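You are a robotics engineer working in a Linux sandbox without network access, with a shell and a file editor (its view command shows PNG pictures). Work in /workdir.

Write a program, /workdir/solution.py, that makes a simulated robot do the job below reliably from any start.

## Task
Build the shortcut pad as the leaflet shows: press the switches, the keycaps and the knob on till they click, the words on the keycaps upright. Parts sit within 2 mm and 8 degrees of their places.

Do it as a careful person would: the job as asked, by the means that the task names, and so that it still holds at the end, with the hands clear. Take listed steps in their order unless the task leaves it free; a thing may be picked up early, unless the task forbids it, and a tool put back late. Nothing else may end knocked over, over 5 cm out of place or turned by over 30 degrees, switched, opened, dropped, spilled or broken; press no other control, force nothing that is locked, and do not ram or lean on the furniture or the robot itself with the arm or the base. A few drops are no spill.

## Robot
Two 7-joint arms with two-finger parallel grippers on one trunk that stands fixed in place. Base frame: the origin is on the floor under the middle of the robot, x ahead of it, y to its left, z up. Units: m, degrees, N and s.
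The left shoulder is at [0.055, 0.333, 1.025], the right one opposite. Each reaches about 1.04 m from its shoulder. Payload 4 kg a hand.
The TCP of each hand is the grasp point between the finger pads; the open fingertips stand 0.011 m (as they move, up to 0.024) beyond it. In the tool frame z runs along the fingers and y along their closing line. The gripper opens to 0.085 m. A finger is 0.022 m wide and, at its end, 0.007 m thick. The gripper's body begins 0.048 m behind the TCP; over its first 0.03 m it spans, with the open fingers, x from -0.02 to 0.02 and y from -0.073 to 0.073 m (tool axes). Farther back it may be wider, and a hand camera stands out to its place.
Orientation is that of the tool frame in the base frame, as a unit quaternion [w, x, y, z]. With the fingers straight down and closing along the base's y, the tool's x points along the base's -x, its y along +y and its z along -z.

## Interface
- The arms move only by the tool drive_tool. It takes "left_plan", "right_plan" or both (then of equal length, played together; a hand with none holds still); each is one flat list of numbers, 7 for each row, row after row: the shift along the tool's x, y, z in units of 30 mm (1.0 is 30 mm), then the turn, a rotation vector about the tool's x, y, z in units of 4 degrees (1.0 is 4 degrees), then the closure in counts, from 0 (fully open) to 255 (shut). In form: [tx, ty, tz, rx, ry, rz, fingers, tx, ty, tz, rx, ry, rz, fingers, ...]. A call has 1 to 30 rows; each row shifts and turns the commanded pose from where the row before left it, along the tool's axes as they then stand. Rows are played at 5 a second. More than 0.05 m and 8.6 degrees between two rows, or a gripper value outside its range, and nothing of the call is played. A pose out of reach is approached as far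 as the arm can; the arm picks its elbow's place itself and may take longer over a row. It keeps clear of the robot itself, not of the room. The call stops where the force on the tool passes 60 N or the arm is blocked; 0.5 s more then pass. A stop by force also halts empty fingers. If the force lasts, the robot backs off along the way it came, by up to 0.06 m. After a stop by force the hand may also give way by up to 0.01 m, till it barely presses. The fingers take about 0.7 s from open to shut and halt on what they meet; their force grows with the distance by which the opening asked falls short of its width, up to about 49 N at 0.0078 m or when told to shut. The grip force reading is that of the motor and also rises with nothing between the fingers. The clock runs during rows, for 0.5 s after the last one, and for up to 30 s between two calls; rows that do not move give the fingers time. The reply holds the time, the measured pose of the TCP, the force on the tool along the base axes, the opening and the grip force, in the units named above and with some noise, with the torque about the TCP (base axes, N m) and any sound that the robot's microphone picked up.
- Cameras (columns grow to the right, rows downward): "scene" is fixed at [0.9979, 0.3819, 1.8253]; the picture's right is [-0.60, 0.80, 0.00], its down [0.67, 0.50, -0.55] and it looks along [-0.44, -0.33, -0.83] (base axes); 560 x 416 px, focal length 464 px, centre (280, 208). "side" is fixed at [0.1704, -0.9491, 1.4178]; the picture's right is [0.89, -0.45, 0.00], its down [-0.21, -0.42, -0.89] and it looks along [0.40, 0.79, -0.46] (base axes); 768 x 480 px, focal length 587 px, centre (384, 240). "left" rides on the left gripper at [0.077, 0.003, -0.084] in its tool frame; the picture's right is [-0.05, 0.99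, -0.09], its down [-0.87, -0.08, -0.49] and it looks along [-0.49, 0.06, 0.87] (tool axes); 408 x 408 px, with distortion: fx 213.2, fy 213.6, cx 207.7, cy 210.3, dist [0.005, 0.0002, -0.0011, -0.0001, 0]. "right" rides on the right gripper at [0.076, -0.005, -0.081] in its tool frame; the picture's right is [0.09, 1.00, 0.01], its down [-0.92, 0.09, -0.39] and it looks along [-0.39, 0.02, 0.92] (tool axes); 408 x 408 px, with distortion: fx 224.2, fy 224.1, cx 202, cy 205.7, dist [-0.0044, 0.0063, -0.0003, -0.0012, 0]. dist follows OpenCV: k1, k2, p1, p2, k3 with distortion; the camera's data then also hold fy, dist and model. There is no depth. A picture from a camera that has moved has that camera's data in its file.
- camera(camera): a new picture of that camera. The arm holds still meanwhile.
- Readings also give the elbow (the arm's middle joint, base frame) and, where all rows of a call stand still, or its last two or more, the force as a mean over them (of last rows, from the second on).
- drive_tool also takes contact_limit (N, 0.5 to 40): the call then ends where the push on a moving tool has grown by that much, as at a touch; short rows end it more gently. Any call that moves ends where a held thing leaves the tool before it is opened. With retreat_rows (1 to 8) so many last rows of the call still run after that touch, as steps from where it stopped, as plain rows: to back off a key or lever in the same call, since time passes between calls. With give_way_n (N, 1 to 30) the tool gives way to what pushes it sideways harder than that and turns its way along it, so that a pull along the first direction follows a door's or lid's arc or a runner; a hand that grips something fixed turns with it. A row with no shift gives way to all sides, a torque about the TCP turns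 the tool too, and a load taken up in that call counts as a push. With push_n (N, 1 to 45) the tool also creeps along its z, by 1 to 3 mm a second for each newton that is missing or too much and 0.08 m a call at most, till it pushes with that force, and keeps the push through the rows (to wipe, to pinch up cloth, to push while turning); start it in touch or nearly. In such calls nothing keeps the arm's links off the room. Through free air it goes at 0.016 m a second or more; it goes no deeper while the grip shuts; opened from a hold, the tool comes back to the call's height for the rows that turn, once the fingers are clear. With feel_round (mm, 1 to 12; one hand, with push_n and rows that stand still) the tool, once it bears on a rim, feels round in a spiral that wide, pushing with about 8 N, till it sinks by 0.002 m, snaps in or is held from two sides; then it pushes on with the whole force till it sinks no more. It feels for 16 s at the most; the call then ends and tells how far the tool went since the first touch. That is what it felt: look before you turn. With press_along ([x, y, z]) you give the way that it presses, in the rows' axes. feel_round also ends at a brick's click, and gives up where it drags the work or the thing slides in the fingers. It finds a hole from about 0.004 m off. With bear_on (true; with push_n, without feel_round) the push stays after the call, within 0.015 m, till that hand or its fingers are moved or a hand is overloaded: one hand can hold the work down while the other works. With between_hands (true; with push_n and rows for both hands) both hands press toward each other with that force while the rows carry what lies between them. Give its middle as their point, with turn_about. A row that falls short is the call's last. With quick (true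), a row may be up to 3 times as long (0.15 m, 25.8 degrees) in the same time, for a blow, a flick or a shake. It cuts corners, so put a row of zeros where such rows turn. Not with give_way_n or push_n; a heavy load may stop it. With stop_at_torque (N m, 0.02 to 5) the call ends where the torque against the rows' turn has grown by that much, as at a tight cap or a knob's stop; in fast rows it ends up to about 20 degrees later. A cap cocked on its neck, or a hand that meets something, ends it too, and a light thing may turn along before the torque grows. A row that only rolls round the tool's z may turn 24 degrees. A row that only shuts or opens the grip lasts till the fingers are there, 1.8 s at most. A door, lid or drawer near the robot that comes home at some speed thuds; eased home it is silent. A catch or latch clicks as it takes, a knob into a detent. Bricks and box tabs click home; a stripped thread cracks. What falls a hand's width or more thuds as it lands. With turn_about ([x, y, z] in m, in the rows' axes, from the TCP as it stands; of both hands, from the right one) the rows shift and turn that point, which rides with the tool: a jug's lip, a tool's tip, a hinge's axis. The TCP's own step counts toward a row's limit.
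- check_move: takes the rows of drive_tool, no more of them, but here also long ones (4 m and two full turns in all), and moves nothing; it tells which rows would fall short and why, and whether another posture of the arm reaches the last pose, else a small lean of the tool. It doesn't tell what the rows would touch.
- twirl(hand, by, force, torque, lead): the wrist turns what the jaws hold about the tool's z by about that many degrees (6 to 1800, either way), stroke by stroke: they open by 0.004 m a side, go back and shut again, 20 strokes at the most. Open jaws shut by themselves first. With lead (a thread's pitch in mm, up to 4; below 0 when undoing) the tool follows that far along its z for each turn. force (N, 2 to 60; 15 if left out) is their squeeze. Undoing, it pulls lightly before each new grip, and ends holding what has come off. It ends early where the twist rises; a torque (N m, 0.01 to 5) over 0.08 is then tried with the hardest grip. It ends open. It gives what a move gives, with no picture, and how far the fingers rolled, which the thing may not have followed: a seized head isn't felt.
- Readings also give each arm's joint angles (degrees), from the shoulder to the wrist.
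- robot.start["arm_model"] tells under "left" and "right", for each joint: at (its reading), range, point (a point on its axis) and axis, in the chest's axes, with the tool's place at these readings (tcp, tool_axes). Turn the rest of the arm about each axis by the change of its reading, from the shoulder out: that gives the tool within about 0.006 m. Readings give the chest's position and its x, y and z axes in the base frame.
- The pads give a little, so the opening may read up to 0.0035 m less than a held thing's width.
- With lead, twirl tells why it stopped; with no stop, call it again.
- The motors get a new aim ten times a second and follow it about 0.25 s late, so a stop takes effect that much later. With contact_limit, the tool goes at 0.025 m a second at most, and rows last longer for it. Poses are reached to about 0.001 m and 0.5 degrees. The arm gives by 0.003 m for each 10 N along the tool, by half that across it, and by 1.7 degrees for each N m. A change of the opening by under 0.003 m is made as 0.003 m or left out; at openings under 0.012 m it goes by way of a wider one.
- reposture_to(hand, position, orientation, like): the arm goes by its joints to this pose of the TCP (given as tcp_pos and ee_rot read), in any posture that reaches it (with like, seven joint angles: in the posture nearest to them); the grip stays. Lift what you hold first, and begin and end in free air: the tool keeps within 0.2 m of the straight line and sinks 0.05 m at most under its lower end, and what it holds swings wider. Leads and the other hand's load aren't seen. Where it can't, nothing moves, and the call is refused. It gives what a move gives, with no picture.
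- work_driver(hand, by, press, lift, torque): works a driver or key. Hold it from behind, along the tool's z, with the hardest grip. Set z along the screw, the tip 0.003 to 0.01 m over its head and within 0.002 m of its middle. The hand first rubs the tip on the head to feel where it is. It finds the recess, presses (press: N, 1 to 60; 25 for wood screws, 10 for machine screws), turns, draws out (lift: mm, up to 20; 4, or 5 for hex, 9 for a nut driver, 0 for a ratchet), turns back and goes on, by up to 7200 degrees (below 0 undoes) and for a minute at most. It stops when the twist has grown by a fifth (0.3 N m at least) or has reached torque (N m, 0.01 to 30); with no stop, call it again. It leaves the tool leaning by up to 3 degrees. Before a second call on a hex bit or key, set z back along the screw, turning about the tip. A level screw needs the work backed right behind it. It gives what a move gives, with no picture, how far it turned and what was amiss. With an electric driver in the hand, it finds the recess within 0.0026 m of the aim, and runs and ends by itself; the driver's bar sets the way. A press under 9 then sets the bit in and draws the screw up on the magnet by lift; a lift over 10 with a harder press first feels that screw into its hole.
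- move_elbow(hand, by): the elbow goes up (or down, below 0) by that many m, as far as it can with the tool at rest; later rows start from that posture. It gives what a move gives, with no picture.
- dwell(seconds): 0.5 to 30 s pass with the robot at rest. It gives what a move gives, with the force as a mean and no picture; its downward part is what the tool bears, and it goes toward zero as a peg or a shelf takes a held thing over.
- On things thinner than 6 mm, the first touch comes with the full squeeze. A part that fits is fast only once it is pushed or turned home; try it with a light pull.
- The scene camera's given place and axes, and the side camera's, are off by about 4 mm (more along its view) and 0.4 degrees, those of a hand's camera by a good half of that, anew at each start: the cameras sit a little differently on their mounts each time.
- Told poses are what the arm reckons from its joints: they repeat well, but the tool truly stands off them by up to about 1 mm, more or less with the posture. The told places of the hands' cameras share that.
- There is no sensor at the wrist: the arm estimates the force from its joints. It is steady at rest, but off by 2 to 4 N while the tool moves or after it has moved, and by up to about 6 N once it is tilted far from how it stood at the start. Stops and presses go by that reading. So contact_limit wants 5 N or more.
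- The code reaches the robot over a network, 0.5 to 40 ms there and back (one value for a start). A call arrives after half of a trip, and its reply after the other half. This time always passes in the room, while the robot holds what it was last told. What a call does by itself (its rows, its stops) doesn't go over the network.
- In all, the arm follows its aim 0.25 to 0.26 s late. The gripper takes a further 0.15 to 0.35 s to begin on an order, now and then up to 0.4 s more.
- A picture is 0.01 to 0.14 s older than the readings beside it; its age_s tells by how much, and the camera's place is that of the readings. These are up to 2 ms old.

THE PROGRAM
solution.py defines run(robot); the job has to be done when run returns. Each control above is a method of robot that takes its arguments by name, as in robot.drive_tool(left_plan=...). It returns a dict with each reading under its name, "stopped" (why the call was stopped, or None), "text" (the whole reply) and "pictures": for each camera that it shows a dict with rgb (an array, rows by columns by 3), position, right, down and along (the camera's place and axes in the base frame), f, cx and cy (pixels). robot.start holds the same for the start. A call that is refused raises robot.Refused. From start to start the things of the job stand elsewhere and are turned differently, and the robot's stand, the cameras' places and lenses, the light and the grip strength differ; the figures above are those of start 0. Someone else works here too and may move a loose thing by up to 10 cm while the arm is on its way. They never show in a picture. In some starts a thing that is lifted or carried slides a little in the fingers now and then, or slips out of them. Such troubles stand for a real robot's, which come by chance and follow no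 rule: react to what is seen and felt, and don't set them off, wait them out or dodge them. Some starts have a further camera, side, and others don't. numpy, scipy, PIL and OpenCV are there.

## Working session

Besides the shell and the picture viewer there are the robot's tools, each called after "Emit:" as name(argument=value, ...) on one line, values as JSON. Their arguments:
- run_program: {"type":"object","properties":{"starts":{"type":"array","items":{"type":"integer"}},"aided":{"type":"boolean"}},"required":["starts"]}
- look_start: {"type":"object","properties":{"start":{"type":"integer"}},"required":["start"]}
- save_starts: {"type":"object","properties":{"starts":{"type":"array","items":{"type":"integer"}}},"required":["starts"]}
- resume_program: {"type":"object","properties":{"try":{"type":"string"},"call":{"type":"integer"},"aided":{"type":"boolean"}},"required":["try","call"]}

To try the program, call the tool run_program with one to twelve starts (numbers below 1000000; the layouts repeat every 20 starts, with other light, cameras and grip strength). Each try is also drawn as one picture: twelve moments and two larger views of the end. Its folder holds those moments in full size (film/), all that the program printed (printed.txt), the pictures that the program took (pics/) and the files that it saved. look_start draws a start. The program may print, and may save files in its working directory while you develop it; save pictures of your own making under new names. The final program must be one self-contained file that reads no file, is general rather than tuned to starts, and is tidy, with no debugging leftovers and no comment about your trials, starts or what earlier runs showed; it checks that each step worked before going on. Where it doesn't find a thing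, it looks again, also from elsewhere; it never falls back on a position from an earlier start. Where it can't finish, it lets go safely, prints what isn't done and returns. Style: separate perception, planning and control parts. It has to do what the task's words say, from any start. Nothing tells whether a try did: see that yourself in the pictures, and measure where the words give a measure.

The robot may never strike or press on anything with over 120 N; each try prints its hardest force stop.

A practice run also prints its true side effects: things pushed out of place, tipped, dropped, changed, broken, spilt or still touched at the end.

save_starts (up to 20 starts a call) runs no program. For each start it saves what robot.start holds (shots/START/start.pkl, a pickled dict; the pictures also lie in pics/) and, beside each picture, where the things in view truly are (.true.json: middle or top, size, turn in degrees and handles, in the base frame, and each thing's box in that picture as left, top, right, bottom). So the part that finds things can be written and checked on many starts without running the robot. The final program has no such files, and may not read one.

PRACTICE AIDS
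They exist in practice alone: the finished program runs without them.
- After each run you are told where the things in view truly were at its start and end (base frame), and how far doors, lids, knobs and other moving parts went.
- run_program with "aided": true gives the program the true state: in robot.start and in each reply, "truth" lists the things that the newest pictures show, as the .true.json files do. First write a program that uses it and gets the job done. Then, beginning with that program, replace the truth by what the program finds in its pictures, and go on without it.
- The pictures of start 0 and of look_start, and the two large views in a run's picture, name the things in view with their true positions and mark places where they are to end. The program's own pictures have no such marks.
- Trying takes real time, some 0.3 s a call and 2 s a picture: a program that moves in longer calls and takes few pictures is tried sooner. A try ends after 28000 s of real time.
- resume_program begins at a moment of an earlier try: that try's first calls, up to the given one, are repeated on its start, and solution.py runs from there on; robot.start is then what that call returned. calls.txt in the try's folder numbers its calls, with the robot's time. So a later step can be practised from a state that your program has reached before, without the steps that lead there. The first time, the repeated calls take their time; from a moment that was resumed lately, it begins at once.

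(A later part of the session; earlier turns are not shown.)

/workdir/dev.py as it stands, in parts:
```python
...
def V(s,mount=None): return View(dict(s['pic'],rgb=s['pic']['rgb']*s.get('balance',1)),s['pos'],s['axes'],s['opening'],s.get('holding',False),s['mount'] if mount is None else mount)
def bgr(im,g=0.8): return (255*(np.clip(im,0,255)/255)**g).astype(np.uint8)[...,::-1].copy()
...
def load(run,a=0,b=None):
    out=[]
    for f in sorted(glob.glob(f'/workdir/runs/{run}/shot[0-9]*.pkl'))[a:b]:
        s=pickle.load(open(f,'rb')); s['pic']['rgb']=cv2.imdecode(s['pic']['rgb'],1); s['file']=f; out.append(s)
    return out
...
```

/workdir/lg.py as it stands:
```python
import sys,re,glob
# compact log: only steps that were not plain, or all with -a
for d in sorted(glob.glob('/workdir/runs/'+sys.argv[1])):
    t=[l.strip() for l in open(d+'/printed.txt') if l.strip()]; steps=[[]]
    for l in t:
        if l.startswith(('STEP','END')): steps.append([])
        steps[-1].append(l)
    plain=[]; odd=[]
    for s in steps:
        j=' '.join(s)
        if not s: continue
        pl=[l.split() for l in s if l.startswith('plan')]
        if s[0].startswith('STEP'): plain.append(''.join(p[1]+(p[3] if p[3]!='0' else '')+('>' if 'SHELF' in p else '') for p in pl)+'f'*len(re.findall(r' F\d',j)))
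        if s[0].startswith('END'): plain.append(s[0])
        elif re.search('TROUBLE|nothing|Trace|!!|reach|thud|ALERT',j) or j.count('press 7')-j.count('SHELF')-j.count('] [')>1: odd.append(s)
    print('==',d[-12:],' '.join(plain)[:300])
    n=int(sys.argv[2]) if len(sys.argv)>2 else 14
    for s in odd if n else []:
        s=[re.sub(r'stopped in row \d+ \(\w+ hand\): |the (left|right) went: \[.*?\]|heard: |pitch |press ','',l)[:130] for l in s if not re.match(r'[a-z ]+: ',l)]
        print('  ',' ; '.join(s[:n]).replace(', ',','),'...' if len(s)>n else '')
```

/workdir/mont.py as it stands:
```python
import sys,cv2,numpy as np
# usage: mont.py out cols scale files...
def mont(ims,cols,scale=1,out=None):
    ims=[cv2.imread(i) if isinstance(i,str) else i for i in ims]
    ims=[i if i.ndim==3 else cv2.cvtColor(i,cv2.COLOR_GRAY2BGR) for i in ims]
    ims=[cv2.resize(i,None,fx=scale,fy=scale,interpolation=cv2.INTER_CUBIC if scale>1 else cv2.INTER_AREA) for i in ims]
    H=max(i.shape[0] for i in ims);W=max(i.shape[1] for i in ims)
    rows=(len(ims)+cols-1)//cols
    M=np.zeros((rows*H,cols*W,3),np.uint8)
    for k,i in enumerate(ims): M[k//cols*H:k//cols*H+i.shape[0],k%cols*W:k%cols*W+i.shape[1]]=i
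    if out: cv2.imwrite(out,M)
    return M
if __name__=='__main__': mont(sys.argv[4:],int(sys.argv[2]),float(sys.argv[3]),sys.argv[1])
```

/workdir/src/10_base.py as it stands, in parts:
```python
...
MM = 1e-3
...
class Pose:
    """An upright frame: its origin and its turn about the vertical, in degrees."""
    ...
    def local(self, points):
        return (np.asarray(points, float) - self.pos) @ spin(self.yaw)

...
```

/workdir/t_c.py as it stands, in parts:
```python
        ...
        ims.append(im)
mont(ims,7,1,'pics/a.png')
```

Emit:
run_program(starts=[20,21,25,26,27,28,29,30,33,34,36,39], aided=true)

```text
start 20: the program ran to its end; ended at 550 s after 360 calls; force stops 0; side effects: none; picture: runs/018_start20/film.png
truly, at the start (base frame, m): shortcut pad case middle [0.582, 0.119, 0.875], turned -79.0 degrees; key switch middle [0.66, -0.029, 0.872], turned -116.0 degrees; key switch middle [0.65, -0.086, 0.872], turned -177.0 degrees; key switch middle [0.677, -0.125, 0.872], turned -42.0 degrees; key switch middle [0.612, -0.074, 0.872], turned -35.0 degrees; key switch middle [0.586, -0.099, 0.872], turned -81.0 degrees; key switch middle [0.622, -0.155, 0.872], turned -106.0 degrees; blue keycap middle [0.566, 0.458, 0.869], turned -102.0 degrees; green keycap middle [0.631, 0.371, 0.869], turned 143.0 degrees; yellow keycap middle [0.567, 0.397, 0.869], turned -88.0 degrees; white keycap middle [0.582, 0.361, 0.869], turned -41.0 degrees; red keycap middle [0.621, 0.423, 0.869], turned 100.0 degrees; purple keycap middle [0.538, 0.426, 0.869], turned 147.0 degrees; volume knob middle [0.613, 0.329, 0.872], turned 114.0 degrees; switch tray middle [0.638, -0.086, 0.875], turned -75.0 degrees; keycap tray middle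 [0.599, 0.391, 0.874], turned -64.0 degrees
truly, at the end (base frame, m): shortcut pad case middle [0.587, 0.118, 0.875], turned -80.0 degrees; key switch middle [0.558, 0.174, 0.882], turned -170.0 degrees; key switch middle [0.594, 0.18, 0.882], turned -170.0 degrees; key switch middle [0.564, 0.137, 0.882], turned 100.0 degrees; key switch middle [0.601, 0.144, 0.882], turned -80.0 degrees; key switch middle [0.607, 0.107, 0.882], turned -80.0 degrees; key switch middle [0.571, 0.101, 0.882], turned 100.0 degrees; blue keycap middle [0.594, 0.18, 0.892], turned -80.0 degrees; green keycap middle [0.601, 0.144, 0.893], turned -80.0 degrees; yellow keycap middle [0.607, 0.107, 0.893], turned -80.0 degrees; white keycap middle [0.558, 0.174, 0.893], turned -79.0 degrees; red keycap middle [0.564, 0.137, 0.893], turned -80.0 degrees; purple keycap middle [0.571, 0.101, 0.893], turned -81.0 degrees; volume knob middle [0.597, 0.059, 0.89], turned 121.0 degrees; shortcut pad leaflet middle [0.679, -0.429, 1.001], turned -83.0 degrees; keycap tray middle [0.599, 0.391, 0.874], turned -64.0 degrees

start 21: the program ran to its end; ended at 553 s after 356 calls; force stops 0; side effects: none; picture: runs/018_start21/film.png
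truly, at the start (base frame, m): shortcut pad case middle [0.647, 0.02, 0.866], turned -67.0 degrees; key switch middle [0.711, -0.162, 0.863], turned -173.0 degrees; key switch middle [0.727, -0.195, 0.863], turned 7.0 degrees; key switch middle [0.723, -0.261, 0.863], turned 14.0 degrees; key switch middle [0.654, -0.171, 0.863], turned -173.0 degrees; key switch middle [0.67, -0.224, 0.863], turned -23.0 degrees; key switch middle [0.664, -0.262, 0.863], turned -25.0 degrees; blue keycap middle [0.539, 0.235, 0.859], turned 117.0 degrees; green keycap middle [0.509, 0.332, 0.859], turned -119.0 degrees; yellow keycap middle [0.558, 0.29, 0.859], turned 82.0 degrees; white keycap middle [0.582, 0.32, 0.859], turned -133.0 degrees; red keycap middle [0.579, 0.246, 0.859], turned 155.0 degrees; purple keycap middle [0.524, 0.268, 0.859], turned -26.0 degrees; volume knob middle [0.57, 0.196, 0.862], turned 63.0 degrees; keycap tray middle [0.559, 0.247, 0.864], turned -72.0 degrees; sleeved wire on its holder middle [0.795, 0.17, 0.86], turned -104.0 degrees
truly, at the end (base frame, m): shortcut pad case middle [0.711, 0.029, 0.866], turned -73.0 degrees; key switch middle [0.711, 0.092, 0.873], turned 107.0 degrees; key switch middle [0.721, 0.056, 0.873], turned 17.0 degrees; key switch middle [0.697, 0.01, 0.873], turned 107.0 degrees; key switch middle [0.675, 0.081, 0.873], turned -163.0 degrees; key switch middle [0.732, 0.021, 0.873], turned 107.0 degrees; key switch middle [0.686, 0.045, 0.873], turned 108.0 degrees; blue keycap middle [0.711, 0.092, 0.883], turned -73.0 degrees; green keycap middle [0.721, 0.056, 0.883], turned -73.0 degrees; yellow keycap middle [0.732, 0.021, 0.883], turned -72.0 degrees; white keycap middle [0.675, 0.081, 0.883], turned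 -72.0 degrees; red keycap middle [0.686, 0.045, 0.883], turned -73.0 degrees; purple keycap middle [0.697, 0.01, 0.883], turned -72.0 degrees; volume knob middle [0.728, -0.029, 0.881], turned 28.0 degrees; keycap tray middle [0.559, 0.247, 0.864], turned -72.0 degrees
truly, parts that move: hot air gun trigger slides from 0 (shut) to 9 (open) mm: -0 at the start, -0 to -0 on the way, -0 at the end

start 25: the program ran to its end; ended at 578 s after 373 calls; force stops 0; side effects: none; picture: runs/018_start25/film.png
truly, at the start (base frame, m): shortcut pad case middle [0.68, 0.149, 0.873], turned -81.0 degrees; key switch middle [0.714, -0.014, 0.87], turned -130.0 degrees; key switch middle [0.686, -0.065, 0.87], turned 179.0 degrees; key switch middle [0.693, -0.115, 0.87], turned 57.0 degrees; key switch middle [0.658, -0.041, 0.87], turned 84.0 degrees; key switch middle [0.656, -0.098, 0.87], turned 109.0 degrees; key switch middle [0.657, -0.146, 0.87], turned -75.0 degrees; blue keycap middle [0.576, 0.461, 0.866], turned 131.0 degrees; green keycap middle [0.598, 0.428, 0.866], turned -100.0 degrees; yellow keycap middle [0.656, 0.382, 0.866], turned -31.0 degrees; white keycap middle [0.679, 0.416, 0.866], turned 94.0 degrees; red keycap middle [0.608, 0.333, 0.866], turned -17.0 degrees; purple keycap middle [0.665, 0.467, 0.866], turned -60.0 degrees; volume knob middle [0.631, 0.294, 0.869], turned -102.0 degrees; switch tray middle [0.679, -0.073, 0.873], turned -86.0 degrees; rechargeable battery middle [0.783, -0.042, 0.882], turned -89.0 degrees
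truly, at the end (base frame, m): shortcut pad case middle [0.679, 0.155, 0.873], turned -82.0 degrees; key switch middle [0.689, 0.217, 0.88], turned -82.0 degrees; key switch middle [0.694, 0.18, 0.88], turned -172.0 degrees; key switch middle [0.652, 0.211, 0.88], turned 99.0 degrees; key switch middle [0.7, 0.144, 0.88], turned 98.0 degrees; key switch middle [0.658, 0.175, 0.88], turned -171.0 degrees; blue keycap middle [0.689, 0.217, 0.89], turned -82.0 degrees; green keycap middle [0.694, 0.18, 0.89], turned -81.0 degrees; yellow keycap middle [0.7, 0.144, 0.89], turned -82.0 degrees; white keycap middle [0.652, 0.211, 0.89], turned -82.0 degrees; red keycap middle [0.658, 0.175, 0.89], turned -82.0 degrees; purple keycap middle [0.663, 0.138, 0.89], turned -82.0 degrees; volume knob middle [0.688, 0.095, 0.888], turned -67.0 degrees
truly, parts that move: hot air gun trigger slides from 0 (shut) to 9 (open) mm: -0 at the start, -0 to -0 on the way, -0 at the end

start 26: the program ran to its end; ended at 520 s after 409 calls; force stops 0; side effects: none; picture: runs/018_start26/film.png
truly, at the start (base frame, m): shortcut pad case middle [0.6, -0.121, 0.873], turned -96.0 degrees; key switch middle [0.635, -0.28, 0.87], turned 169.0 degrees; key switch middle [0.608, -0.322, 0.87], turned -100.0 degrees; key switch middle [0.581, -0.4, 0.87], turned -28.0 degrees; key switch middle [0.567, -0.261, 0.87], turned -144.0 degrees; key switch middle [0.557, -0.304, 0.87], turned -171.0 degrees; key switch middle [0.529, -0.35, 0.87], turned 166.0 degrees; blue keycap middle [0.592, 0.107, 0.867], turned 46.0 degrees; green keycap middle [0.673, 0.12, 0.867], turned -52.0 degrees; yellow keycap middle [0.605, 0.179, 0.867], turned 85.0 degrees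; white keycap middle [0.654, 0.073, 0.867], turned -161.0 degrees; red keycap middle [0.673, 0.186, 0.867], turned -116.0 degrees; purple keycap middle [0.624, 0.137, 0.867], turned -105.0 degrees; volume knob middle [0.609, 0.04, 0.87], turned 69.0 degrees; switch tray middle [0.574, -0.337, 0.871], turned -119.0 degrees
truly, at the end (base frame, m): shortcut pad case middle [0.6, -0.121, 0.873], turned -96.0 degrees; key switch middle [0.617, -0.137, 0.88], turned 83.0 degrees; key switch middle [0.608, -0.318, 0.87], turned -95.0 degrees; key switch middle [0.581, -0.4, 0.87], turned -28.0 degrees; key switch middle [0.625, -0.063, 0.88], turned -96.0 degrees; key switch middle [0.621, -0.1, 0.88], turned 174.0 degrees; key switch middle [0.529, -0.35, 0.87], turned 166.0 degrees; blue keycap middle [0.592, 0.107, 0.867], turned 46.0 degrees; green keycap middle [0.673, 0.12, 0.867], turned -52.0 degrees; yellow keycap middle [0.605, 0.179, 0.867], turned 85.0 degrees; white keycap middle [0.654, 0.073, 0.867], turned -161.0 degrees; red keycap middle [0.673, 0.186, 0.867], turned -116.0 degrees; purple keycap middle [0.624, 0.137, 0.867], turned -105.0 degrees; volume knob middle [0.609, 0.04, 0.87], turned 69.0 degrees; shortcut pad leaflet middle [0.482, -0.664, 0.99], turned -102.0 degrees; switch tray middle [0.574, -0.337, 0.871], turned -119.0 degrees

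start 27: the program ran to its end; ended at 541 s after 351 calls; force stops 0; side effects: none; picture: runs/018_start27/film.png
truly, at the start (base frame, m): shortcut pad case middle [0.566, 0.09, 0.882], turned -60.0 degrees; key switch middle [0.612, -0.079, 0.879], turned 117.0 degrees; key switch middle [0.62, -0.122, 0.879], turned -86.0 degrees; key switch middle [0.62, -0.163, 0.879], turned -27.0 degrees; key switch middle [0.566, -0.074, 0.879], turned -145.0 degrees; key switch middle [0.573, -0.105, 0.879], turned 99.0 degrees; key switch middle [0.563, -0.156, 0.879], turned -12.0 degrees; blue keycap middle [0.475, 0.407, 0.876], turned 40.0 degrees; green keycap middle [0.461, 0.319, 0.876], turned 138.0 degrees; yellow keycap middle [0.471, 0.361, 0.876], turned 159.0 degrees; white keycap middle [0.495, 0.333, 0.876], turned 124.0 degrees; red keycap middle [0.4, 0.392, 0.876], turned -62.0 degrees; purple keycap middle [0.418, 0.332, 0.876], turned -17.0 degrees; volume knob middle [0.503, 0.286, 0.879], turned -117.0 degrees; switch tray middle [0.597, -0.117, 0.882], turned -74.0 degrees; rechargeable battery middle [0.736, -0.104, 0.891], turned -27.0 degrees
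truly, at the end (base frame, m): shortcut pad case middle [0.575, 0.086, 0.882], turned -60.0 degrees; key switch middle [0.529, 0.129, 0.889], turned 120.0 degrees; key switch middle [0.561, 0.147, 0.889], turned -61.0 degrees; key switch middle [0.548, 0.096, 0.889], turned 30.0 degrees; key switch middle [0.58, 0.115, 0.889], turned -61.0 degrees; key switch middle [0.598, 0.082, 0.889], turned 119.0 degrees; key switch middle [0.566, 0.064, 0.889], turned -150.0 degrees; blue keycap middle [0.561, 0.147, 0.9], turned -60.0 degrees; green keycap middle [0.58, 0.115, 0.9], turned -60.0 degrees; yellow keycap middle [0.598, 0.082, 0.9], turned -60.0 degrees; white keycap middle [0.529, 0.129, 0.9], turned -60.0 degrees; red keycap middle [0.548, 0.096, 0.9], turned -61.0 degrees; purple keycap middle [0.566, 0.064, 0.9], turned -61.0 degrees; volume knob middle [0.605, 0.033, 0.897], turned -177.0 degrees; keycap tray middle [0.471, 0.335, 0.882], turned -60.0 degrees; shortcut pad leaflet middle [0.685, -0.431, 1.002], turned -73.0 degrees
truly, parts that move: hot air gun trigger slides from 0 (shut) to 9 (open) mm: -0 at the start, -0 to -0 on the way, -0 at the end

start 28: the program ran to its end; ended at 540 s after 366 calls; force stops 0; side effects: none; picture: runs/018_start28/film.png
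truly, at the start (base frame, m): shortcut pad case middle [0.573, -0.033, 0.882], turned -72.0 degrees; key switch middle [0.598, -0.182, 0.878], turned 141.0 degrees; key switch middle [0.627, -0.24, 0.878], turned 60.0 degrees; key switch middle [0.594, -0.279, 0.878], turned -174.0 degrees; key switch middle [0.558, -0.208, 0.878], turned 73.0 degrees; key switch middle [0.569, -0.256, 0.878], turned 64.0 degrees; key switch middle [0.543, -0.307, 0.878], turned 179.0 degrees; blue keycap middle [0.594, 0.238, 0.875], turned 106.0 degrees; green keycap middle [0.551, 0.233, 0.875], turned 79.0 degrees; yellow keycap middle [0.623, 0.192, 0.875], turned -19.0 degrees; white keycap middle [0.564, 0.279, 0.875], turned 46.0 degrees; red keycap middle [0.573, 0.179, 0.875], turned -15.0 degrees; purple keycap middle [0.62, 0.298, 0.875], turned -40.0 degrees; volume knob middle [0.592, 0.139, 0.878], turned -152.0 degrees; keycap tray middle [0.595, 0.217, 0.88], turned -83.0 degrees; switch tray middle [0.588, -0.247, 0.88], turned -92.0 degrees
truly, at the end (base frame, m): shortcut pad case middle [0.572, -0.034, 0.882], turned -72.0 degrees; key switch middle [0.57, 0.029, 0.889], turned 109.0 degrees; key switch middle [0.582, -0.006, 0.889], turned 109.0 degrees; key switch middle [0.594, -0.041, 0.889], turned -162.0 degrees; key switch middle [0.547, -0.018, 0.889], turned 109.0 degrees; key switch middle [0.535, 0.017, 0.889], turned 108.0 degrees; key switch middle [0.559, -0.053, 0.889], turned 108.0 degrees; blue keycap middle [0.57, 0.029, 0.899], turned -72.0 degrees; green keycap middle [0.582, -0.006, 0.899], turned -72.0 degrees; yellow keycap middle [0.594, -0.041, 0.899], turned -71.0 degrees; white keycap middle [0.535, 0.017, 0.899], turned -71.0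 degrees; red keycap middle [0.547, -0.018, 0.899], turned -72.0 degrees; purple keycap middle [0.559, -0.053, 0.899], turned -71.0 degrees; volume knob middle [0.591, -0.091, 0.896], turned 168.0 degrees; shortcut pad leaflet middle [0.599, -0.589, 1.008], turned -92.0 degrees

start 29: the program ran to its end; ended at 526 s after 349 calls; force stops 0; side effects: none; picture: runs/018_start29/film.png
truly, at the start (base frame, m): shortcut pad case middle [0.502, -0.108, 0.866], turned -81.0 degrees; key switch middle [0.563, -0.243, 0.863], turned 77.0 degrees; key switch middle [0.542, -0.31, 0.863], turned 28.0 degrees; key switch middle [0.536, -0.369, 0.863], turned 173.0 degrees; key switch middle [0.498, -0.249, 0.863], turned 90.0 degrees; key switch middle [0.506, -0.307, 0.863], turned 91.0 degrees; key switch middle [0.497, -0.343, 0.863], turned 29.0 degrees; blue keycap middle [0.56, 0.23, 0.86], turned -158.0 degrees; green keycap middle [0.509, 0.159, 0.86], turned 6.0 degrees; yellow keycap middle [0.568, 0.113, 0.86], turned -33.0 degrees; white keycap middle [0.505, 0.118, 0.86], turned 171.0 degrees; red keycap middle [0.509, 0.207, 0.86], turned 109.0 degrees; purple keycap middle [0.55, 0.188, 0.86], turned 16.0 degrees; volume knob middle [0.567, 0.052, 0.863], turned 28.0 degrees; keycap tray middle [0.546, 0.144, 0.866], turned -77.0 degrees; switch tray middle [0.531, -0.305, 0.865], turned -86.0 degrees
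truly, at the end (base frame, m): shortcut pad case middle [0.502, -0.109, 0.866], turned -80.0 degrees; key switch middle [0.486, -0.126, 0.873], turned 100.0 degrees; key switch middle [0.523, -0.12, 0.873], turned 10.0 degrees; key switch middle [0.48, -0.089, 0.873], turned 100.0 degrees; key switch middle [0.51, -0.047, 0.873], turned 10.0 degrees; key switch middle [0.516, -0.083, 0.873], turned 99.0 degrees; key switch middle [0.474, -0.053, 0.873], turned 10.0 degrees; blue keycap middle [0.51, -0.047, 0.884], turned -81.0 degrees; green keycap middle [0.516, -0.083, 0.884], turned -80.0 degrees; yellow keycap middle [0.523, -0.12, 0.884], turned -80.0 degrees; white keycap middle [0.474, -0.053, 0.884], turned -80.0 degrees; red keycap middle [0.48, -0.089, 0.884], turned -80.0 degrees; purple keycap middle [0.486, -0.126, 0.884], turned -80.0 degrees; volume knob middle [0.512, -0.168, 0.881], turned 8.0 degrees; shortcut pad leaflet middle [0.499, -0.646, 0.99], turned -97.0 degrees; switch tray middle [0.531, -0.305, 0.865], turned -86.0 degrees

start 30: the program ran to its end; ended at 530 s after 361 calls; force stops 0; side effects: none; picture: runs/018_start30/film.png
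truly, at the start (base frame, m): shortcut pad case middle [0.546, -0.067, 0.869], turned -74.0 degrees; key switch middle [0.62, -0.22, 0.865], turned -40.0 degrees; key switch middle [0.601, -0.269, 0.865], turned -136.0 degrees; key switch middle [0.596, -0.322, 0.865], turned 4.0 degrees; key switch middle [0.545, -0.215, 0.865], turned -98.0 degrees; key switch middle [0.54, -0.273, 0.865], turned -83.0 degrees; key switch middle [0.553, -0.315, 0.865], turned 61.0 degrees; blue keycap middle [0.57, 0.197, 0.862], turned -27.0 degrees; green keycap middle [0.527, 0.245, 0.862], turned -83.0 degrees; yellow keycap middle [0.57, 0.253, 0.862], turned 65.0 degrees; white keycap middle [0.596, 0.171, 0.862], turned 152.0 degrees; red keycap middle [0.517, 0.193, 0.862], turned -112.0 degrees; purple keycap middle [0.552, 0.145, 0.862], turned -36.0 degrees; volume knob middle [0.556, 0.092, 0.865], turned -97.0 degrees; keycap tray middle [0.567, 0.175, 0.867], turned -86.0 degrees; switch tray middle [0.587, -0.281, 0.867], turned -89.0 degrees
truly, at the end (base frame, m): shortcut pad case middle [0.547, -0.067, 0.869], turned -75.0 degrees; key switch middle [0.549, -0.004, 0.876], turned -75.0 degrees; key switch middle [0.559, -0.04, 0.876], turned -165.0 degrees; key switch middle [0.569, -0.076, 0.876], turned 15.0 degrees; key switch middle [0.523, -0.05, 0.876], turned -164.0 degrees; key switch middle [0.514, -0.014, 0.876], turned -75.0 degrees; key switch middle [0.533, -0.085, 0.876], turned 105.0 degrees; blue keycap middle [0.549, -0.004, 0.886], turned -74.0 degrees; green keycap middle [0.559, -0.04, 0.886], turned -75.0 degrees; yellow keycap middle [0.569, -0.076, 0.887], turned -76.0 degrees; white keycap middle [0.514, -0.014, 0.886], turned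 -75.0 degrees; red keycap middle [0.523, -0.05, 0.886], turned -75.0 degrees; purple keycap middle [0.533, -0.085, 0.886], turned -75.0 degrees; volume knob middle [0.563, -0.125, 0.883], turned -114.0 degrees; shortcut pad leaflet middle [0.616, -0.626, 0.992], turned -88.0 degrees

start 33: the program ran to its end; ended at 517 s after 359 calls; force stops 0; side effects: none; picture: runs/018_start33/film.png
truly, at the start (base frame, m): shortcut pad case middle [0.627, -0.028, 0.876], turned -74.0 degrees; key switch middle [0.676, -0.192, 0.872], turned -94.0 degrees; key switch middle [0.673, -0.238, 0.872], turned -94.0 degrees; key switch middle [0.67, -0.284, 0.872], turned -94.0 degrees; key switch middle [0.632, -0.189, 0.872], turned -94.0 degrees; key switch middle [0.628, -0.235, 0.872], turned -94.0 degrees; key switch middle [0.625, -0.281, 0.872], turned -94.0 degrees; blue keycap middle [0.559, 0.236, 0.869], turned -88.0 degrees; green keycap middle [0.609, 0.288, 0.869], turned -88.0 degrees; yellow keycap middle [0.56, 0.186, 0.869], turned -88.0 degrees; white keycap middle [0.612, 0.188, 0.869], turned -88.0 degrees; red keycap middle [0.611, 0.238, 0.869], turned -88.0 degrees; purple keycap middle [0.557, 0.286, 0.869], turned -88.0 degrees; volume knob middle [0.59, 0.132, 0.872], turned -88.0 degrees; keycap tray middle [0.588, 0.207, 0.875], turned -88.0 degrees; shortcut pad leaflet middle [0.687, -0.592, 0.988], turned -87.0 degrees
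truly, at the end (base frame, m): shortcut pad case middle [0.638, -0.035, 0.876], turned -74.0 degrees; key switch middle [0.639, 0.028, 0.883], turned -74.0 degrees; key switch middle [0.649, -0.008, 0.883], turned -74.0 degrees; key switch middle [0.624, -0.053, 0.883], turned -74.0 degrees; key switch middle [0.604, 0.018, 0.883], turned -75.0 degrees; key switch middle [0.659, -0.043, 0.883], turned -74.0 degrees; key switch middle [0.614, -0.018, 0.883], turned -74.0 degrees; blue keycap middle [0.639, 0.028, 0.893], turned -74.0 degrees; green keycap middle [0.649, -0.008, 0.893], turned -74.0 degrees; yellow keycap middle [0.659, -0.043, 0.893], turned -74.0 degrees; white keycap middle [0.604, 0.018, 0.893], turned -74.0 degrees; red keycap middle [0.614, -0.018, 0.893], turned -74.0 degrees; purple keycap middle [0.624, -0.053, 0.893], turned -74.0 degrees; volume knob middle [0.654, -0.093, 0.89], turned -133.0 degrees

start 34: the program ran to its end; ended at 513 s after 338 calls; force stops 0; side effects: none; picture: runs/018_start34/film.png
truly, at the start (base frame, m): shortcut pad case middle [0.512, -0.106, 0.881], turned -109.0 degrees; key switch middle [0.524, -0.284, 0.878], turned -80.0 degrees; key switch middle [0.524, -0.32, 0.878], turned -174.0 degrees; key switch middle [0.511, -0.361, 0.878], turned -24.0 degrees; key switch middle [0.471, -0.294, 0.878], turned -166.0 degrees; key switch middle [0.474, -0.349, 0.878], turned 152.0 degrees; key switch middle [0.455, -0.397, 0.878], turned -115.0 degrees; blue keycap middle [0.527, 0.19, 0.875], turned 155.0 degrees; green keycap middle [0.593, 0.222, 0.875], turned -90.0 degrees; yellow keycap middle [0.512, 0.124, 0.875], turned 36.0 degrees; white keycap middle [0.561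, 0.157, 0.875], turned -127.0 degrees; red keycap middle [0.547, 0.231, 0.875], turned -133.0 degrees; purple keycap middle [0.551, 0.093, 0.875], turned -103.0 degrees; volume knob middle [0.499, 0.074, 0.878], turned -50.0 degrees; switch tray middle [0.497, -0.332, 0.88], turned -81.0 degrees; rechargeable battery middle [0.61, -0.352, 0.89], turned -114.0 degrees
truly, at the end (base frame, m): shortcut pad case middle [0.512, -0.106, 0.881], turned -109.0 degrees; key switch middle [0.537, -0.09, 0.888], turned -20.0 degrees; key switch middle [0.549, -0.056, 0.888], turned -19.0 degrees; key switch middle [0.525, -0.125, 0.888], turned -20.0 degrees; key switch middle [0.514, -0.043, 0.888], turned -110.0 degrees; key switch middle [0.502, -0.078, 0.888], turned -109.0 degrees; key switch middle [0.49, -0.113, 0.888], turned -109.0 degrees; blue keycap middle [0.549, -0.056, 0.898], turned -109.0 degrees; green keycap middle [0.537, -0.09, 0.898], turned -109.0 degrees; yellow keycap middle [0.525, -0.125, 0.898], turned -109.0 degrees; white keycap middle [0.514, -0.043, 0.898], turned -108.0 degrees; red keycap middle [0.502, -0.078, 0.898], turned -109.0 degrees; purple keycap middle [0.49, -0.113, 0.898], turned -109.0 degrees; volume knob middle [0.492, -0.163, 0.896], turned -38.0 degrees; shortcut pad leaflet middle [0.46, -0.67, 0.989], turned -101.0 degrees; switch tray middle [0.497, -0.332, 0.88], turned -81.0 degrees

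start 36: the program ran to its end; ended at 774 s after 534 calls; force stops 0; side effects: none; picture: runs/018_start36/film.png
truly, at the start (base frame, m): shortcut pad case middle [0.644, 0.067, 0.872], turned -85.0 degrees; key switch middle [0.663, -0.1, 0.869], turned -85.0 degrees; key switch middle [0.667, -0.149, 0.869], turned -85.0 degrees; key switch middle [0.671, -0.198, 0.869], turned -85.0 degrees; key switch middle [0.612, -0.104, 0.869], turned -85.0 degrees; key switch middle [0.617, -0.153, 0.869], turned -85.0 degrees; key switch middle [0.621, -0.202, 0.869], turned -85.0 degrees; blue keycap middle [0.573, 0.32, 0.866], turned -77.0 degrees; green keycap middle [0.611, 0.377, 0.866], turned -77.0 degrees; yellow keycap middle [0.583, 0.274, 0.866], turned -77.0 degrees; white keycap middle [0.632, 0.286, 0.866], turned -77.0 degrees; red keycap middle [0.622, 0.332, 0.866], turned -77.0 degrees; purple keycap middle [0.562, 0.366, 0.866], turned -77.0 degrees; volume knob middle [0.621, 0.23, 0.869], turned -77.0 degrees; switch tray middle [0.644, -0.151, 0.871], turned -85.0 degrees; keycap tray middle [0.605, 0.299, 0.872], turned -77.0 degrees
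truly, at the end (base frame, m): shortcut pad case middle [0.644, 0.067, 0.872], turned -85.0 degrees; key switch middle [0.657, 0.128, 0.879], turned -83.0 degrees; key switch middle [0.661, 0.091, 0.879], turned -86.0 degrees; key switch middle [0.624, 0.088, 0.879], turned 4.0 degrees; key switch middle [0.627, 0.051, 0.879], turned -85.0 degrees; key switch middle [0.664, 0.054, 0.879], turned -85.0 degrees; key switch middle [0.621, 0.125, 0.879], turned 5.0 degrees; blue keycap middle [0.657, 0.128, 0.889], turned -85.0 degrees; green keycap middle [0.661, 0.091, 0.889], turned -85.0 degrees; yellow keycap middle [0.664, 0.054, 0.889], turned -85.0 degrees; white keycap middle [0.621, 0.125, 0.889], turned -85.0 degrees; red keycap middle [0.624, 0.088, 0.889], turned -85.0 degrees; purple keycap middle [0.627, 0.051, 0.889], turned -85.0 degrees; volume knob middle [0.649, 0.007, 0.887], turned -70.0 degrees; shortcut pad leaflet middle [0.66, -0.489, 0.995], turned -84.0 degrees

start 39: the program ran to its end; ended at 518 s after 337 calls; force stops 0; side effects: none; picture: runs/018_start39/film.png
truly, at the start (base frame, m): shortcut pad case middle [0.591, -0.053, 0.87], turned -108.0 degrees; key switch middle [0.615, -0.2, 0.867], turned -44.0 degrees; key switch middle [0.575, -0.292, 0.867], turned -141.0 degrees; key switch middle [0.586, -0.343, 0.867], turned -62.0 degrees; key switch middle [0.548, -0.207, 0.867], turned -27.0 degrees; key switch middle [0.545, -0.253, 0.867], turned -62.0 degrees; key switch middle [0.519, -0.321, 0.867], turned -121.0 degrees; blue keycap middle [0.63, 0.172, 0.863], turned -155.0 degrees; green keycap middle [0.641, 0.287, 0.863], turned 140.0 degrees; yellow keycap middle [0.565, 0.181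, 0.863], turned 161.0 degrees; white keycap middle [0.54, 0.288, 0.863], turned 175.0 degrees; red keycap middle [0.633, 0.248, 0.863], turned -136.0 degrees; purple keycap middle [0.579, 0.225, 0.863], turned 174.0 degrees; volume knob middle [0.617, 0.114, 0.866], turned 52.0 degrees; keycap tray middle [0.603, 0.211, 0.868], turned -82.0 degrees; switch tray middle [0.572, -0.27, 0.87], turned -103.0 degrees
truly, at the end (base frame, m): shortcut pad case middle [0.592, -0.053, 0.87], turned -108.0 degrees; key switch middle [0.592, 0.01, 0.877], turned -18.0 degrees; key switch middle [0.628, -0.002, 0.877], turned -108.0 degrees; key switch middle [0.605, -0.072, 0.877], turned -18.0 degrees; key switch middle [0.616, -0.037, 0.877], turned -18.0 degrees; key switch middle [0.581, -0.026, 0.877], turned -108.0 degrees; blue keycap middle [0.628, -0.002, 0.887], turned -107.0 degrees; green keycap middle [0.616, -0.037, 0.887], turned -108.0 degrees; yellow keycap middle [0.605, -0.072, 0.887], turned -108.0 degrees; white keycap middle [0.592, 0.01, 0.887], turned -108.0 degrees; red keycap middle [0.581, -0.026, 0.887], turned -108.0 degrees; purple keycap middle [0.57, -0.061, 0.887], turned -108.0 degrees; volume knob middle [0.574, -0.11, 0.884], turned 95.0 degrees; shortcut pad leaflet middle [0.527, -0.603, 0.985], turned -96.0 degrees; switch tray middle [0.572, -0.27, 0.87], turned -103.0 degrees
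```

```bash
cd /workdir; python3 lg.py '018*' 22
```

```text
== /018_start20 R16 R8f R8f R8f R-8f R-23f L L L L L L L END pics 49 real 845
   STEP knob #47 t498 ; plan L 0 turn 270 seat floor 4.5 hind 0.0 off 0 ; held [-0.4 29.3] 0.0267 ; 7  [-0.4,0.2,5.6] ; 20  [-0.3,0.3,2.8] ; 32  [-0.4,1.3,-4.9] ; 43  [-0.4,1.3,-4.9] ; >> t536 contact ; 7  [-0.5,1.9,20.2] ; 20  [-0.4,1.9,20.0] ; 32  [-0.4,2.0,19.9] ; 43  [-0.4,1.8,19.1] snap 
== /018_start21 R16 R16f R16f R16f R-23f R29f L-8 L8 L-16 L L-8 L8 R16R16f END pics 53 real 784
   STEP blue keycap #25 t243 ; nothing at [ 0.811 -0.21   0.865] #25 ; survey left False ; 7  [99.2,-7.5,2.6] ; fit_case #31 [710.9,28.3,869.5,-72.8,100.0,-1.9,0.5,1.7,0.2,0.2,-0.2] [0.99 1.   1.   1.   0.99 1.  ] ; plan L -8 turn 0 seat floor 4.5 hind 1.6 off 8 ; held [ 8.7 27. ] 0.02 ; 7  [-0.1,0.2,9.6] ; 20  [0.1,-0.0,8.3] snap 
== /018_start25 L16L16f L16 L8 L16f L16f R-23R-23f L-23 L L L L L L END pics 53 real 859
   STEP blue keycap #32 t305 ; nothing at [ 0.847 -0.076  0.872] #32 ; survey left False ; plan L -23 turn 90 seat floor 4.5 hind 1.2 off 4 ; held [ 0.8 31.2] 0.02 ; 7  [0.4,0.2,9.6] ; 20  [0.7,0.3,9.3] ; 32  [0.3,2.7,-1.7] snap 
== /018_start26 R R RRRRRRRRRRRR END pics 40 real 763
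   STEP switch #15 t112 ; plan R 0 turn 270 seat floor 4.5 hind 1.4 off 8 ; held [ 7.7 32.2] 0.0147 ; TROUBLE #16 t130 the part slipped out of the fingers ; >> t130 the held thing left the tool ; >> t131 the held thing left the tool ; TROUBLE #16 t131 the right hand did not get to [ 0.609 -0.136  0.937] ; plan R 0 turn 270 seat floor 4.5 hind 0.0 off 0 ; held [ 0.2 31.6] 0.0147 ; >> t148 snap ; TROUBLE #19 t153 the right hand did not get to [ 0.616 -0.137  0.913] ; 7  [186.0,11.7,-13.5] ; plan R 0 turn 270 seat floor 4.5 hind 0.0 off 0 ; held [-0.2 31.4] 0.0147 ; TROUBLE #21 t189 the right hand did not get to [ 0.617 -0.137  0.913] ; 7  [184.6,12.2,-15.8] ; plan R 0 turn 270 seat floor 4.5 hind 0.0 off 0 ; held [-0.  31.5] 0.0147 ; TROUBLE #23 t225 the right hand did not get to [ 0.617 -0.136  0.913] ; 7  [185.1,12.0,-15.8] ; plan R 0 turn 270 seat floor 4.5 hind 0.0 off 0 ; held [ 0.3 31.7] 0.0147 ...
== /018_start27 R8 R8 R8 R R-8 R L L L-23 L L L L END pics 56 real 745
   STEP purple keycap #45 t450 ; nothing at [0.42  0.33  0.881] #45 ; survey left False ; plan L 0 turn 180 seat floor 4.5 hind 0.0 off 0 ; held [-0.4 28. ] 0.0199 ; 7  [0.6,0.7,9.1] ; 20  [0.4,1.2,8.2] snap 
== /018_start28 Rf Rf R R R R-16 L L LL L L L L8 END pics 52 real 794
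   STEP blue keycap #23 t221 ; nothing at [ 0.64  -0.248  0.881] #23 ; survey left False ; 7  [100.0,-17.5,0.0] ; fit_case #29 [572.6,-32.6,885.6,-71.9,100.0,-3.9,-0.7,2.9,-0.0,0.4,-0.1] [1.   1.   1.   0.89 1.   1.  ] ; plan L 0 turn 90 seat floor 4.5 hind 0.0 off 0 ; held [ 0.1 27.9] 0.02 ; 7  [-0.3,-0.6,9.3] ; 20  [0.0,-0.5,9.2] ; 32  [0.1,-0.5,9.0] ; 43  [-0.3,-0.5,8.3] snap 
   STEP yellow keycap #40 t352 ; plan L 0 turn 180 seat floor 4.5 hind 0.0 off 0 ; >> t369 contact ; TROUBLE #40 t372 the fingers got no good grip ; plan L 0 turn 270 seat floor 4.5 hind 0.0 off 0 ; held [ 0.5 28.2] 0.02 ; 7  [0.5,0.1,9.5] ; 20  [0.3,-0.0,8.3] snap 
== /018_start29 R R R R R-16f R L L L L-8 L L L END pics 51 real 770
== /018_start30 Rf R R Rf R-8f R L L L L L L L8f END pics 49 real 822
   STEP knob #47 t474 ; plan L 8 turn 180 seat floor 4.5 hind 0.0 off 0 ; held [-2.1 29.8] 0.0267 ; 7  [1.1,0.3,12.7] ; 10 F3 [-1.3,0.9,3.7]  sank ; 20  [-0.3,1.1,0.2] ; 32  [0.6,1.3,-3.7] ; 43  [0.6,1.4,-3.8] ; 7  [-0.0,1.1,20.3] ; 20  [-0.1,1.1,20.2] ; 32  [-0.3,0.9,19.3] snap 
== /018_start33 R8 R Rf R Rf R L L L8 L L L8 L16 END pics 49 real 820
== /018_start34 Rf Rf R Rf R R-8f L L-8 L L L L L END pics 49 real 737
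== /018_start36 L8L8L8L16L16L16f R16R16f R8 R-8f R-8R-8 R8 L L L L L L L END pics 76 real 1196
   STEP switch #1 t23 ; 7  [99.4,-16.8,1.1] ; fit_case #6 [643.6,66.9,875.6,-85.3,100.0,-1.1,0.2,-1.1,0.1,0.1,0.1] [1. 1. 1. 1. 1. 1.] ; survey right False ; 7  [99.8,-18.8,-0.3] ; fit_case #12 [643.7,66.7,875.3,-85.1,100.0,2.7,4.2,2.9,-0.1,-0.1,-0.1] [0.99 1.   1.   0.92 1.   1.  ] ; wall (-84,-0.07) ; plan L 8 turn 270 seat floor 4.5 hind 0.0 off 0 ; plan L 8 turn 270 seat floor 4.5 hind 0.0 off 0 ; TROUBLE #18 t128 the fingers got no good grip ; plan L 8 turn 270 seat floor 4.5 hind 1.2 off 0 ; held [-1.3 32.9] 0.0148 ; TROUBLE #21 t144 the part slipped out of the fingers ; >> t144 the held thing left the tool ; plan L 16 turn 270 seat floor 4.5 hind 0.0 off 0 ; held [-7.2 33. ] 0.0148 ; TROUBLE #29 t175 the left hand did not get to [0.655 0.128 0.913] ; 7  [228.1,-11.9,-17.7] ; plan L 16 turn 270 seat floor 4.5 hind 0.0 off 0 ; held [-7.9 32.9] 0.0148 ; TROUBLE #31 t211 the left hand did not get to [0.656 0.128 0.913] ; 7  [228.5,-12.5,-18.2] ...
   STEP switch #34 t266 ; plan R 16 turn 270 seat floor 4.5 hind 0.0 off 0 ; plan R 16 turn 270 seat floor 4.5 hind 0.0 off 0 ; held [-7.2 32.5] 0.0152 ; 7  [0.9,0.9,5.8] ; 10 F3 [-0.2,-3.0,-1.4]  sank ; 20  [-0.3,-2.3,-1.5] ; 32  [-0.4,-2.1,-1.8] ; 43  [-0.5,-1.8,-1.8] ; 7  [-0.5,8.9,15.8] ; 20  [-1.0,9.3,13.8] snap 
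   STEP switch #41 t355 ; nothing at [ 0.617 -0.154  0.872] #41 ; plan R -8 turn 90 seat floor 4.5 hind 0.0 off 0 ; held [ 1.5 31.8] 0.0152 ; 7  [-0.3,-0.1,-1.0] ; 10 F3 [0.0,-0.5,-5.4]  snap sank 
   STEP switch #44 t386 ; plan R -8 turn 90 seat floor 4.5 hind 0.0 off 0 ; held [ 1.2 32.6] 0.0148 ; TROUBLE #45 t415 the right hand did not get to [0.62  0.088 0.912] ; 7  [289.7,24.9,-17.1] ; plan R -8 turn 90 seat floor 4.5 hind 0.0 off 0 ; held [ 1.1 32.7] 0.0148 ; 7  [-0.2,0.4,-2.7] ; 20  [0.4,0.9,-6.3] snap 
   STEP knob #74 t724 ; plan L 0 turn 270 seat floor 4.5 hind 0.0 off 0 ; held [ 0.2 29.8] 0.0265 ; 7  [-0.7,0.3,3.9] ; 20  [-0.7,2.1,-4.5] ; 32  [-0.5,2.2,-5.3] ; 43  [-0.5,2.2,-5.3] ; >> t761 contact ; 7  [0.3,1.6,20.2] ; 20  [1.0,2.6,20.0] ; 32  [1.0,2.4,18.9] snap 
== /018_start39 R Rf R Rf R-8f R-16 L L L-8 L L L L8f END pics 49 real 773
```

```bash
cd /workdir && grep -v '^\s*$' runs/018_start26/printed.txt | sed -n 4,32p | cut -c1-200; cat > /tmp/t.py <<'EOF'
from dev import *
for s in load('018_start26',15,22):
    print(s['file'][-7:-4],s['tag'],'t%.0f'%s['time'],s['pos'],s['holding'],[ (t['centre'],t.get('turn',t.get('yaw'))) for t in s['truth'] if t['name']=='key switch' and 'centre' in t] if s['truth'] else None)
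EOF
PYTHONPATH=. python3 /tmp/t.py | cut -c1-420; grep -n "" runs/018_start26/calls.txt | sed -n 70,100p | cut -c1-150
```

```text
   survey right False
   wall (-102, -0.07)
   plan R pitch 0 turn 270 seat floor 4.5 hind 0.0 off 4
     held [-3.  31.6] 0.0147
     press 7  [-0.0, -0.4, -3.4]
     press 20  [-0.2, -0.5, -4.7] heard: snap
STEP switch #13 t85
   plan R pitch 0 turn 270 seat floor 4.5 hind 0.0 off 0
     held [ 0.4 31.5] 0.0147
     press 7  [-0.1, 0.2, -3.4]
     press 20  [-0.3, 0.6, -4.8] heard: snap
STEP switch #15 t112
   plan R pitch 0 turn 270 seat floor 4.5 hind 1.4 off 8
     held [ 7.7 32.2] 0.0147
  TROUBLE #16 t130 the part slipped out of the fingers
     >> t130 stopped in row 3 (right hand): the held thing left the tool
     >> t131 stopped in row 2 (right hand): the held thing left the tool
  TROUBLE #16 t131 the right hand did not get to [ 0.609 -0.136  0.937]
switch: the right hand did not get to [ 0.609 -0.136  0.937]
   plan R pitch 0 turn 270 seat floor 4.5 hind 0.0 off 0
     held [ 0.2 31.6] 0.0147
     >> t148 heard: snap
  TROUBLE #19 t153 the right hand did not get to [ 0.616 -0.137  0.913]
switch: the right hand did not get to [ 0.616 -0.137  0.913]
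     press 7  [186.0, 11.7, -13.5]
   plan R pitch 0 turn 270 seat floor 4.5 hind 0.0 off 0
     held [-0.2 31.4] 0.0147
  TROUBLE #21 t189 the right hand did not get to [ 0.617 -0.137  0.913]
switch: the right hand did not get to [ 0.617 -0.137  0.913]
70:70 102.7 s drive_tool
71:71 103.4 s drive_tool
72:72 104.1 s drive_tool
73:73 104.8 s drive_tool
74:74 106.3 s drive_tool
75:75 107.8 s drive_tool
76:76 109.6 s drive_tool
77:77 110.5 s drive_tool
78:78 111.4 s drive_tool
79:79 112.3 s drive_tool
80:80 114.0 s drive_tool
81:81 114.0 s camera
82:82 115.2 s drive_tool
83:83 118.9 s drive_tool
84:84 121.3 s drive_tool
85:85 122.0 s drive_tool
86:86 123.3 s drive_tool
87:87 124.4 s drive_tool
88:88 127.6 s drive_tool
89:89 127.6 s camera
90:90 129.0 s drive_tool
91:91 130.0 s drive_tool
92:92 130.7 s drive_tool
93:93 132.2 s drive_tool
94:94 132.2 s camera
95:95 133.7 s drive_tool
96:96 133.7 s camera
97:97 135.2 s drive_tool
98:98 136.9 s drive_tool
99:99 139.3 s drive_tool
100:100 140.0 s drive_toolTraceback (most recent call last):
  File "/tmp/t.py", line 1, in <module>
    from dev import *
  File "/workdir/dev.py", line 2, in <module>
    exec(compile('\n'.join(open(p).read() for p in sorted(glob.glob('/workdir/src/*.py'))),'/workdir/solution.py','exec'))
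    ~~~~^^^^^^^^^^^^^^^^^^^^^^^^^^^^^^^^^^^^^^^^^^^^^^^^^^^^^^^^^^^^^^^^^^^^^^^^^^^^^^^^^^^^^^^^^^^^^^^^^^^^^^^^^^^^^^^^^^
  File "/workdir/solution.py", line 6, in <module>
    import cv2
ModuleNotFoundError: No module named 'cv2'
```

```bash
cd /workdir && cat > /tmp/t.py <<'EOF'
from dev import *
ims=[]
for r,a,b in (('018_start26',16,20),('018_start36',18,30)):
  for s in load(r,a,b):
    T=[t for t in s['truth'] or [] if t['name']=='key switch' and 'centre' in t]
    c=Pose(*s['case'])
    print(s['file'][-7:-4],s['tag'],'t%.0f'%s['time'],(c.local(s['pos'])/MM).round().tolist(),s['holding'],[(c.local(t['centre'])/MM).round().astype(int).tolist() for t in T])
    im=bgr(V(s).rgb); cv2.putText(im,s['file'][-7:-4],(5,20),0,.7,(0,255,255),2); ims.append(im)
print(T[0])
mont([ims[i] for i in (0,1,3,4,5,6,7,8,13,14,15,9)],4,1,'pics/a.png')
EOF
python3 /tmp/t.py | cut -c1-300; grep -v '^\s*$' runs/018_start36/printed.txt | sed -n 7,48p | cut -c1-150
```

```text
016 measure_case t128 [0.0, -50.0, 65.0] True [[1, -43, 41], [199, 30, -7], [279, 11, -7], [-60, 19, 3], [-23, 19, 3], [235, -46, -7]]
017 inspect t132 [125.0, -22.0, 60.0] False [[14, 19, 5], [199, 30, -7], [279, 11, -7], [-60, 19, 3], [-23, 19, 3], [235, -46, -7]]
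018 inspect t134 [159.0, -37.0, 60.0] False [[14, 19, 5], [199, 30, -7], [279, 11, -7], [-60, 19, 3], [-23, 19, 3], [235, -46, -7]]
019 measure_case t146 [-0.0, -51.0, 65.0] True [[14, 19, 5], [-1, -50, 40], [279, 11, -7], [-60, 19, 3], [-23, 19, 3], [235, -46, -7]]
018 inspect t116 [116.0, -104.0, 61.0] False [[168, 5, -7], [217, 5, -7], [266, 4, -7], [167, -46, -7], [217, -46, -7], [266, -46, -7]]
019 inspect t130 [116.0, -104.0, 61.0] False [[168, 5, -7], [217, 5, -7], [266, 4, -7], [149, -22, -7], [217, -46, -7], [266, -46, -7]]
020 inspect t131 [103.0, -86.0, 61.0] False [[168, 5, -7], [217, 5, -7], [266, 4, -7], [149, -22, -7], [217, -46, -7], [266, -46, -7]]
021 measure_case t143 [-0.0, -60.0, 65.0] True []
022 ring t146 [-66.0, -63.0, 60.0] False []
023 ring t147 [-63.0, -23.0, 60.0] False []
024 ring t148 [-106.0, -60.0, 60.0] False []
025 ring t150 [-70.0, -102.0, 60.0] False []
026 ring t151 [-26.0, -66.0, 60.0] False []
027 inspect t155 [104.0, -84.0, 60.0] False [[168, 6, -7], [217, 6, -7], [266, 5, -7], [-49, 18, 9], [217, -45, -7], [266, -45, -7]]
028 inspect t156 [122.0, -58.0, 60.0] False [[168, 6, -7], [217, 6, -7], [266, 5, -7], [-49, 18, 9], [217, -45, -7], [266, -45, -7]]
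029 measure_case t167 [0.0, -72.0, 65.0] True [[0, -70, 39], [217, 6, -7], [266, 5, -7], [-49, 18, 9], [217, -45, -7], [266, -45, -7]]
{'name': 'key switch', 'centre': [0.574, 0.061, 0.915], 'size': [0.017, 0.017, 0.017], 'yaw': -85.0, 'tilt': 0, 'foot_top_z': [0.907, 0.924]}
   wall (-84, -0.07)
   plan L pitch 8 turn 270 seat floor 4.5 hind 0.0 off 0
   plan L pitch 8 turn 270 seat floor 4.5 hind 0.0 off 0
  TROUBLE #18 t128 the fingers got no good grip
switch: the fingers got no good grip
   plan L pitch 8 turn 270 seat floor 4.5 hind 1.2 off 0
     held [-1.3 32.9] 0.0148
  TROUBLE #21 t144 the part slipped out of the fingers
     >> t144 stopped in row 5 (left hand): the held thing left the tool
switch: the part slipped out of the fingers
   plan L pitch 16 turn 270 seat floor 4.5 hind 0.0 off 0
     held [-7.2 33. ] 0.0148
  TROUBLE #29 t175 the left hand did not get to [0.655 0.128 0.913]
switch: the left hand did not get to [0.655 0.128 0.913]
     press 7  [228.1, -11.9, -17.7]
   plan L pitch 16 turn 270 seat floor 4.5 hind 0.0 off 0
     held [-7.9 32.9] 0.0148
  TROUBLE #31 t211 the left hand did not get to [0.656 0.128 0.913]
switch: the left hand did not get to [0.656 0.128 0.913]
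     press 7  [228.5, -12.5, -18.2]
   plan L pitch 16 turn 270 seat floor 4.5 hind 0.0 off 0
     held [-7.3 32.9] 0.0148
     press 7  [0.2, 0.0, 6.2]
     press 10 F3 [-0.4, -1.0, -5.6] the left went: [-0.001, 0.0001, -0.0118] heard: snap stopped in row 5 (left hand): sank
STEP switch #34 t266
   plan R pitch 16 turn 270 seat floor 4.5 hind 0.0 off 0
   plan R pitch 16 turn 270 seat floor 4.5 hind 0.0 off 0
     held [-7.2 32.5] 0.0152
     press 7  [0.9, 0.9, 5.8]
     press 10 F3 [-0.2, -3.0, -1.4] the right went: [-0.0036, 0.0011, -0.0073] stopped in row 5 (right hand): sank
     press 20  [-0.3, -2.3, -1.5]
     press 32  [-0.4, -2.1, -1.8]
     press 43  [-0.5, -1.8, -1.8]
     press 7  [-0.5, 8.9, 15.8]
     press 20  [-1.0, 9.3, 13.8] heard: snap
STEP switch #38 t323
   plan R pitch 8 turn 270 seat floor 4.5 hind 0.0 off 0
     held [-1.7 32.3] 0.0148
     press 7  [0.0, 0.4, -4.1]
     press 20  [0.1, 0.2, -5.9] heard: snap
STEP switch #41 t355
   nothing at [ 0.617 -0.154  0.872] #41
```

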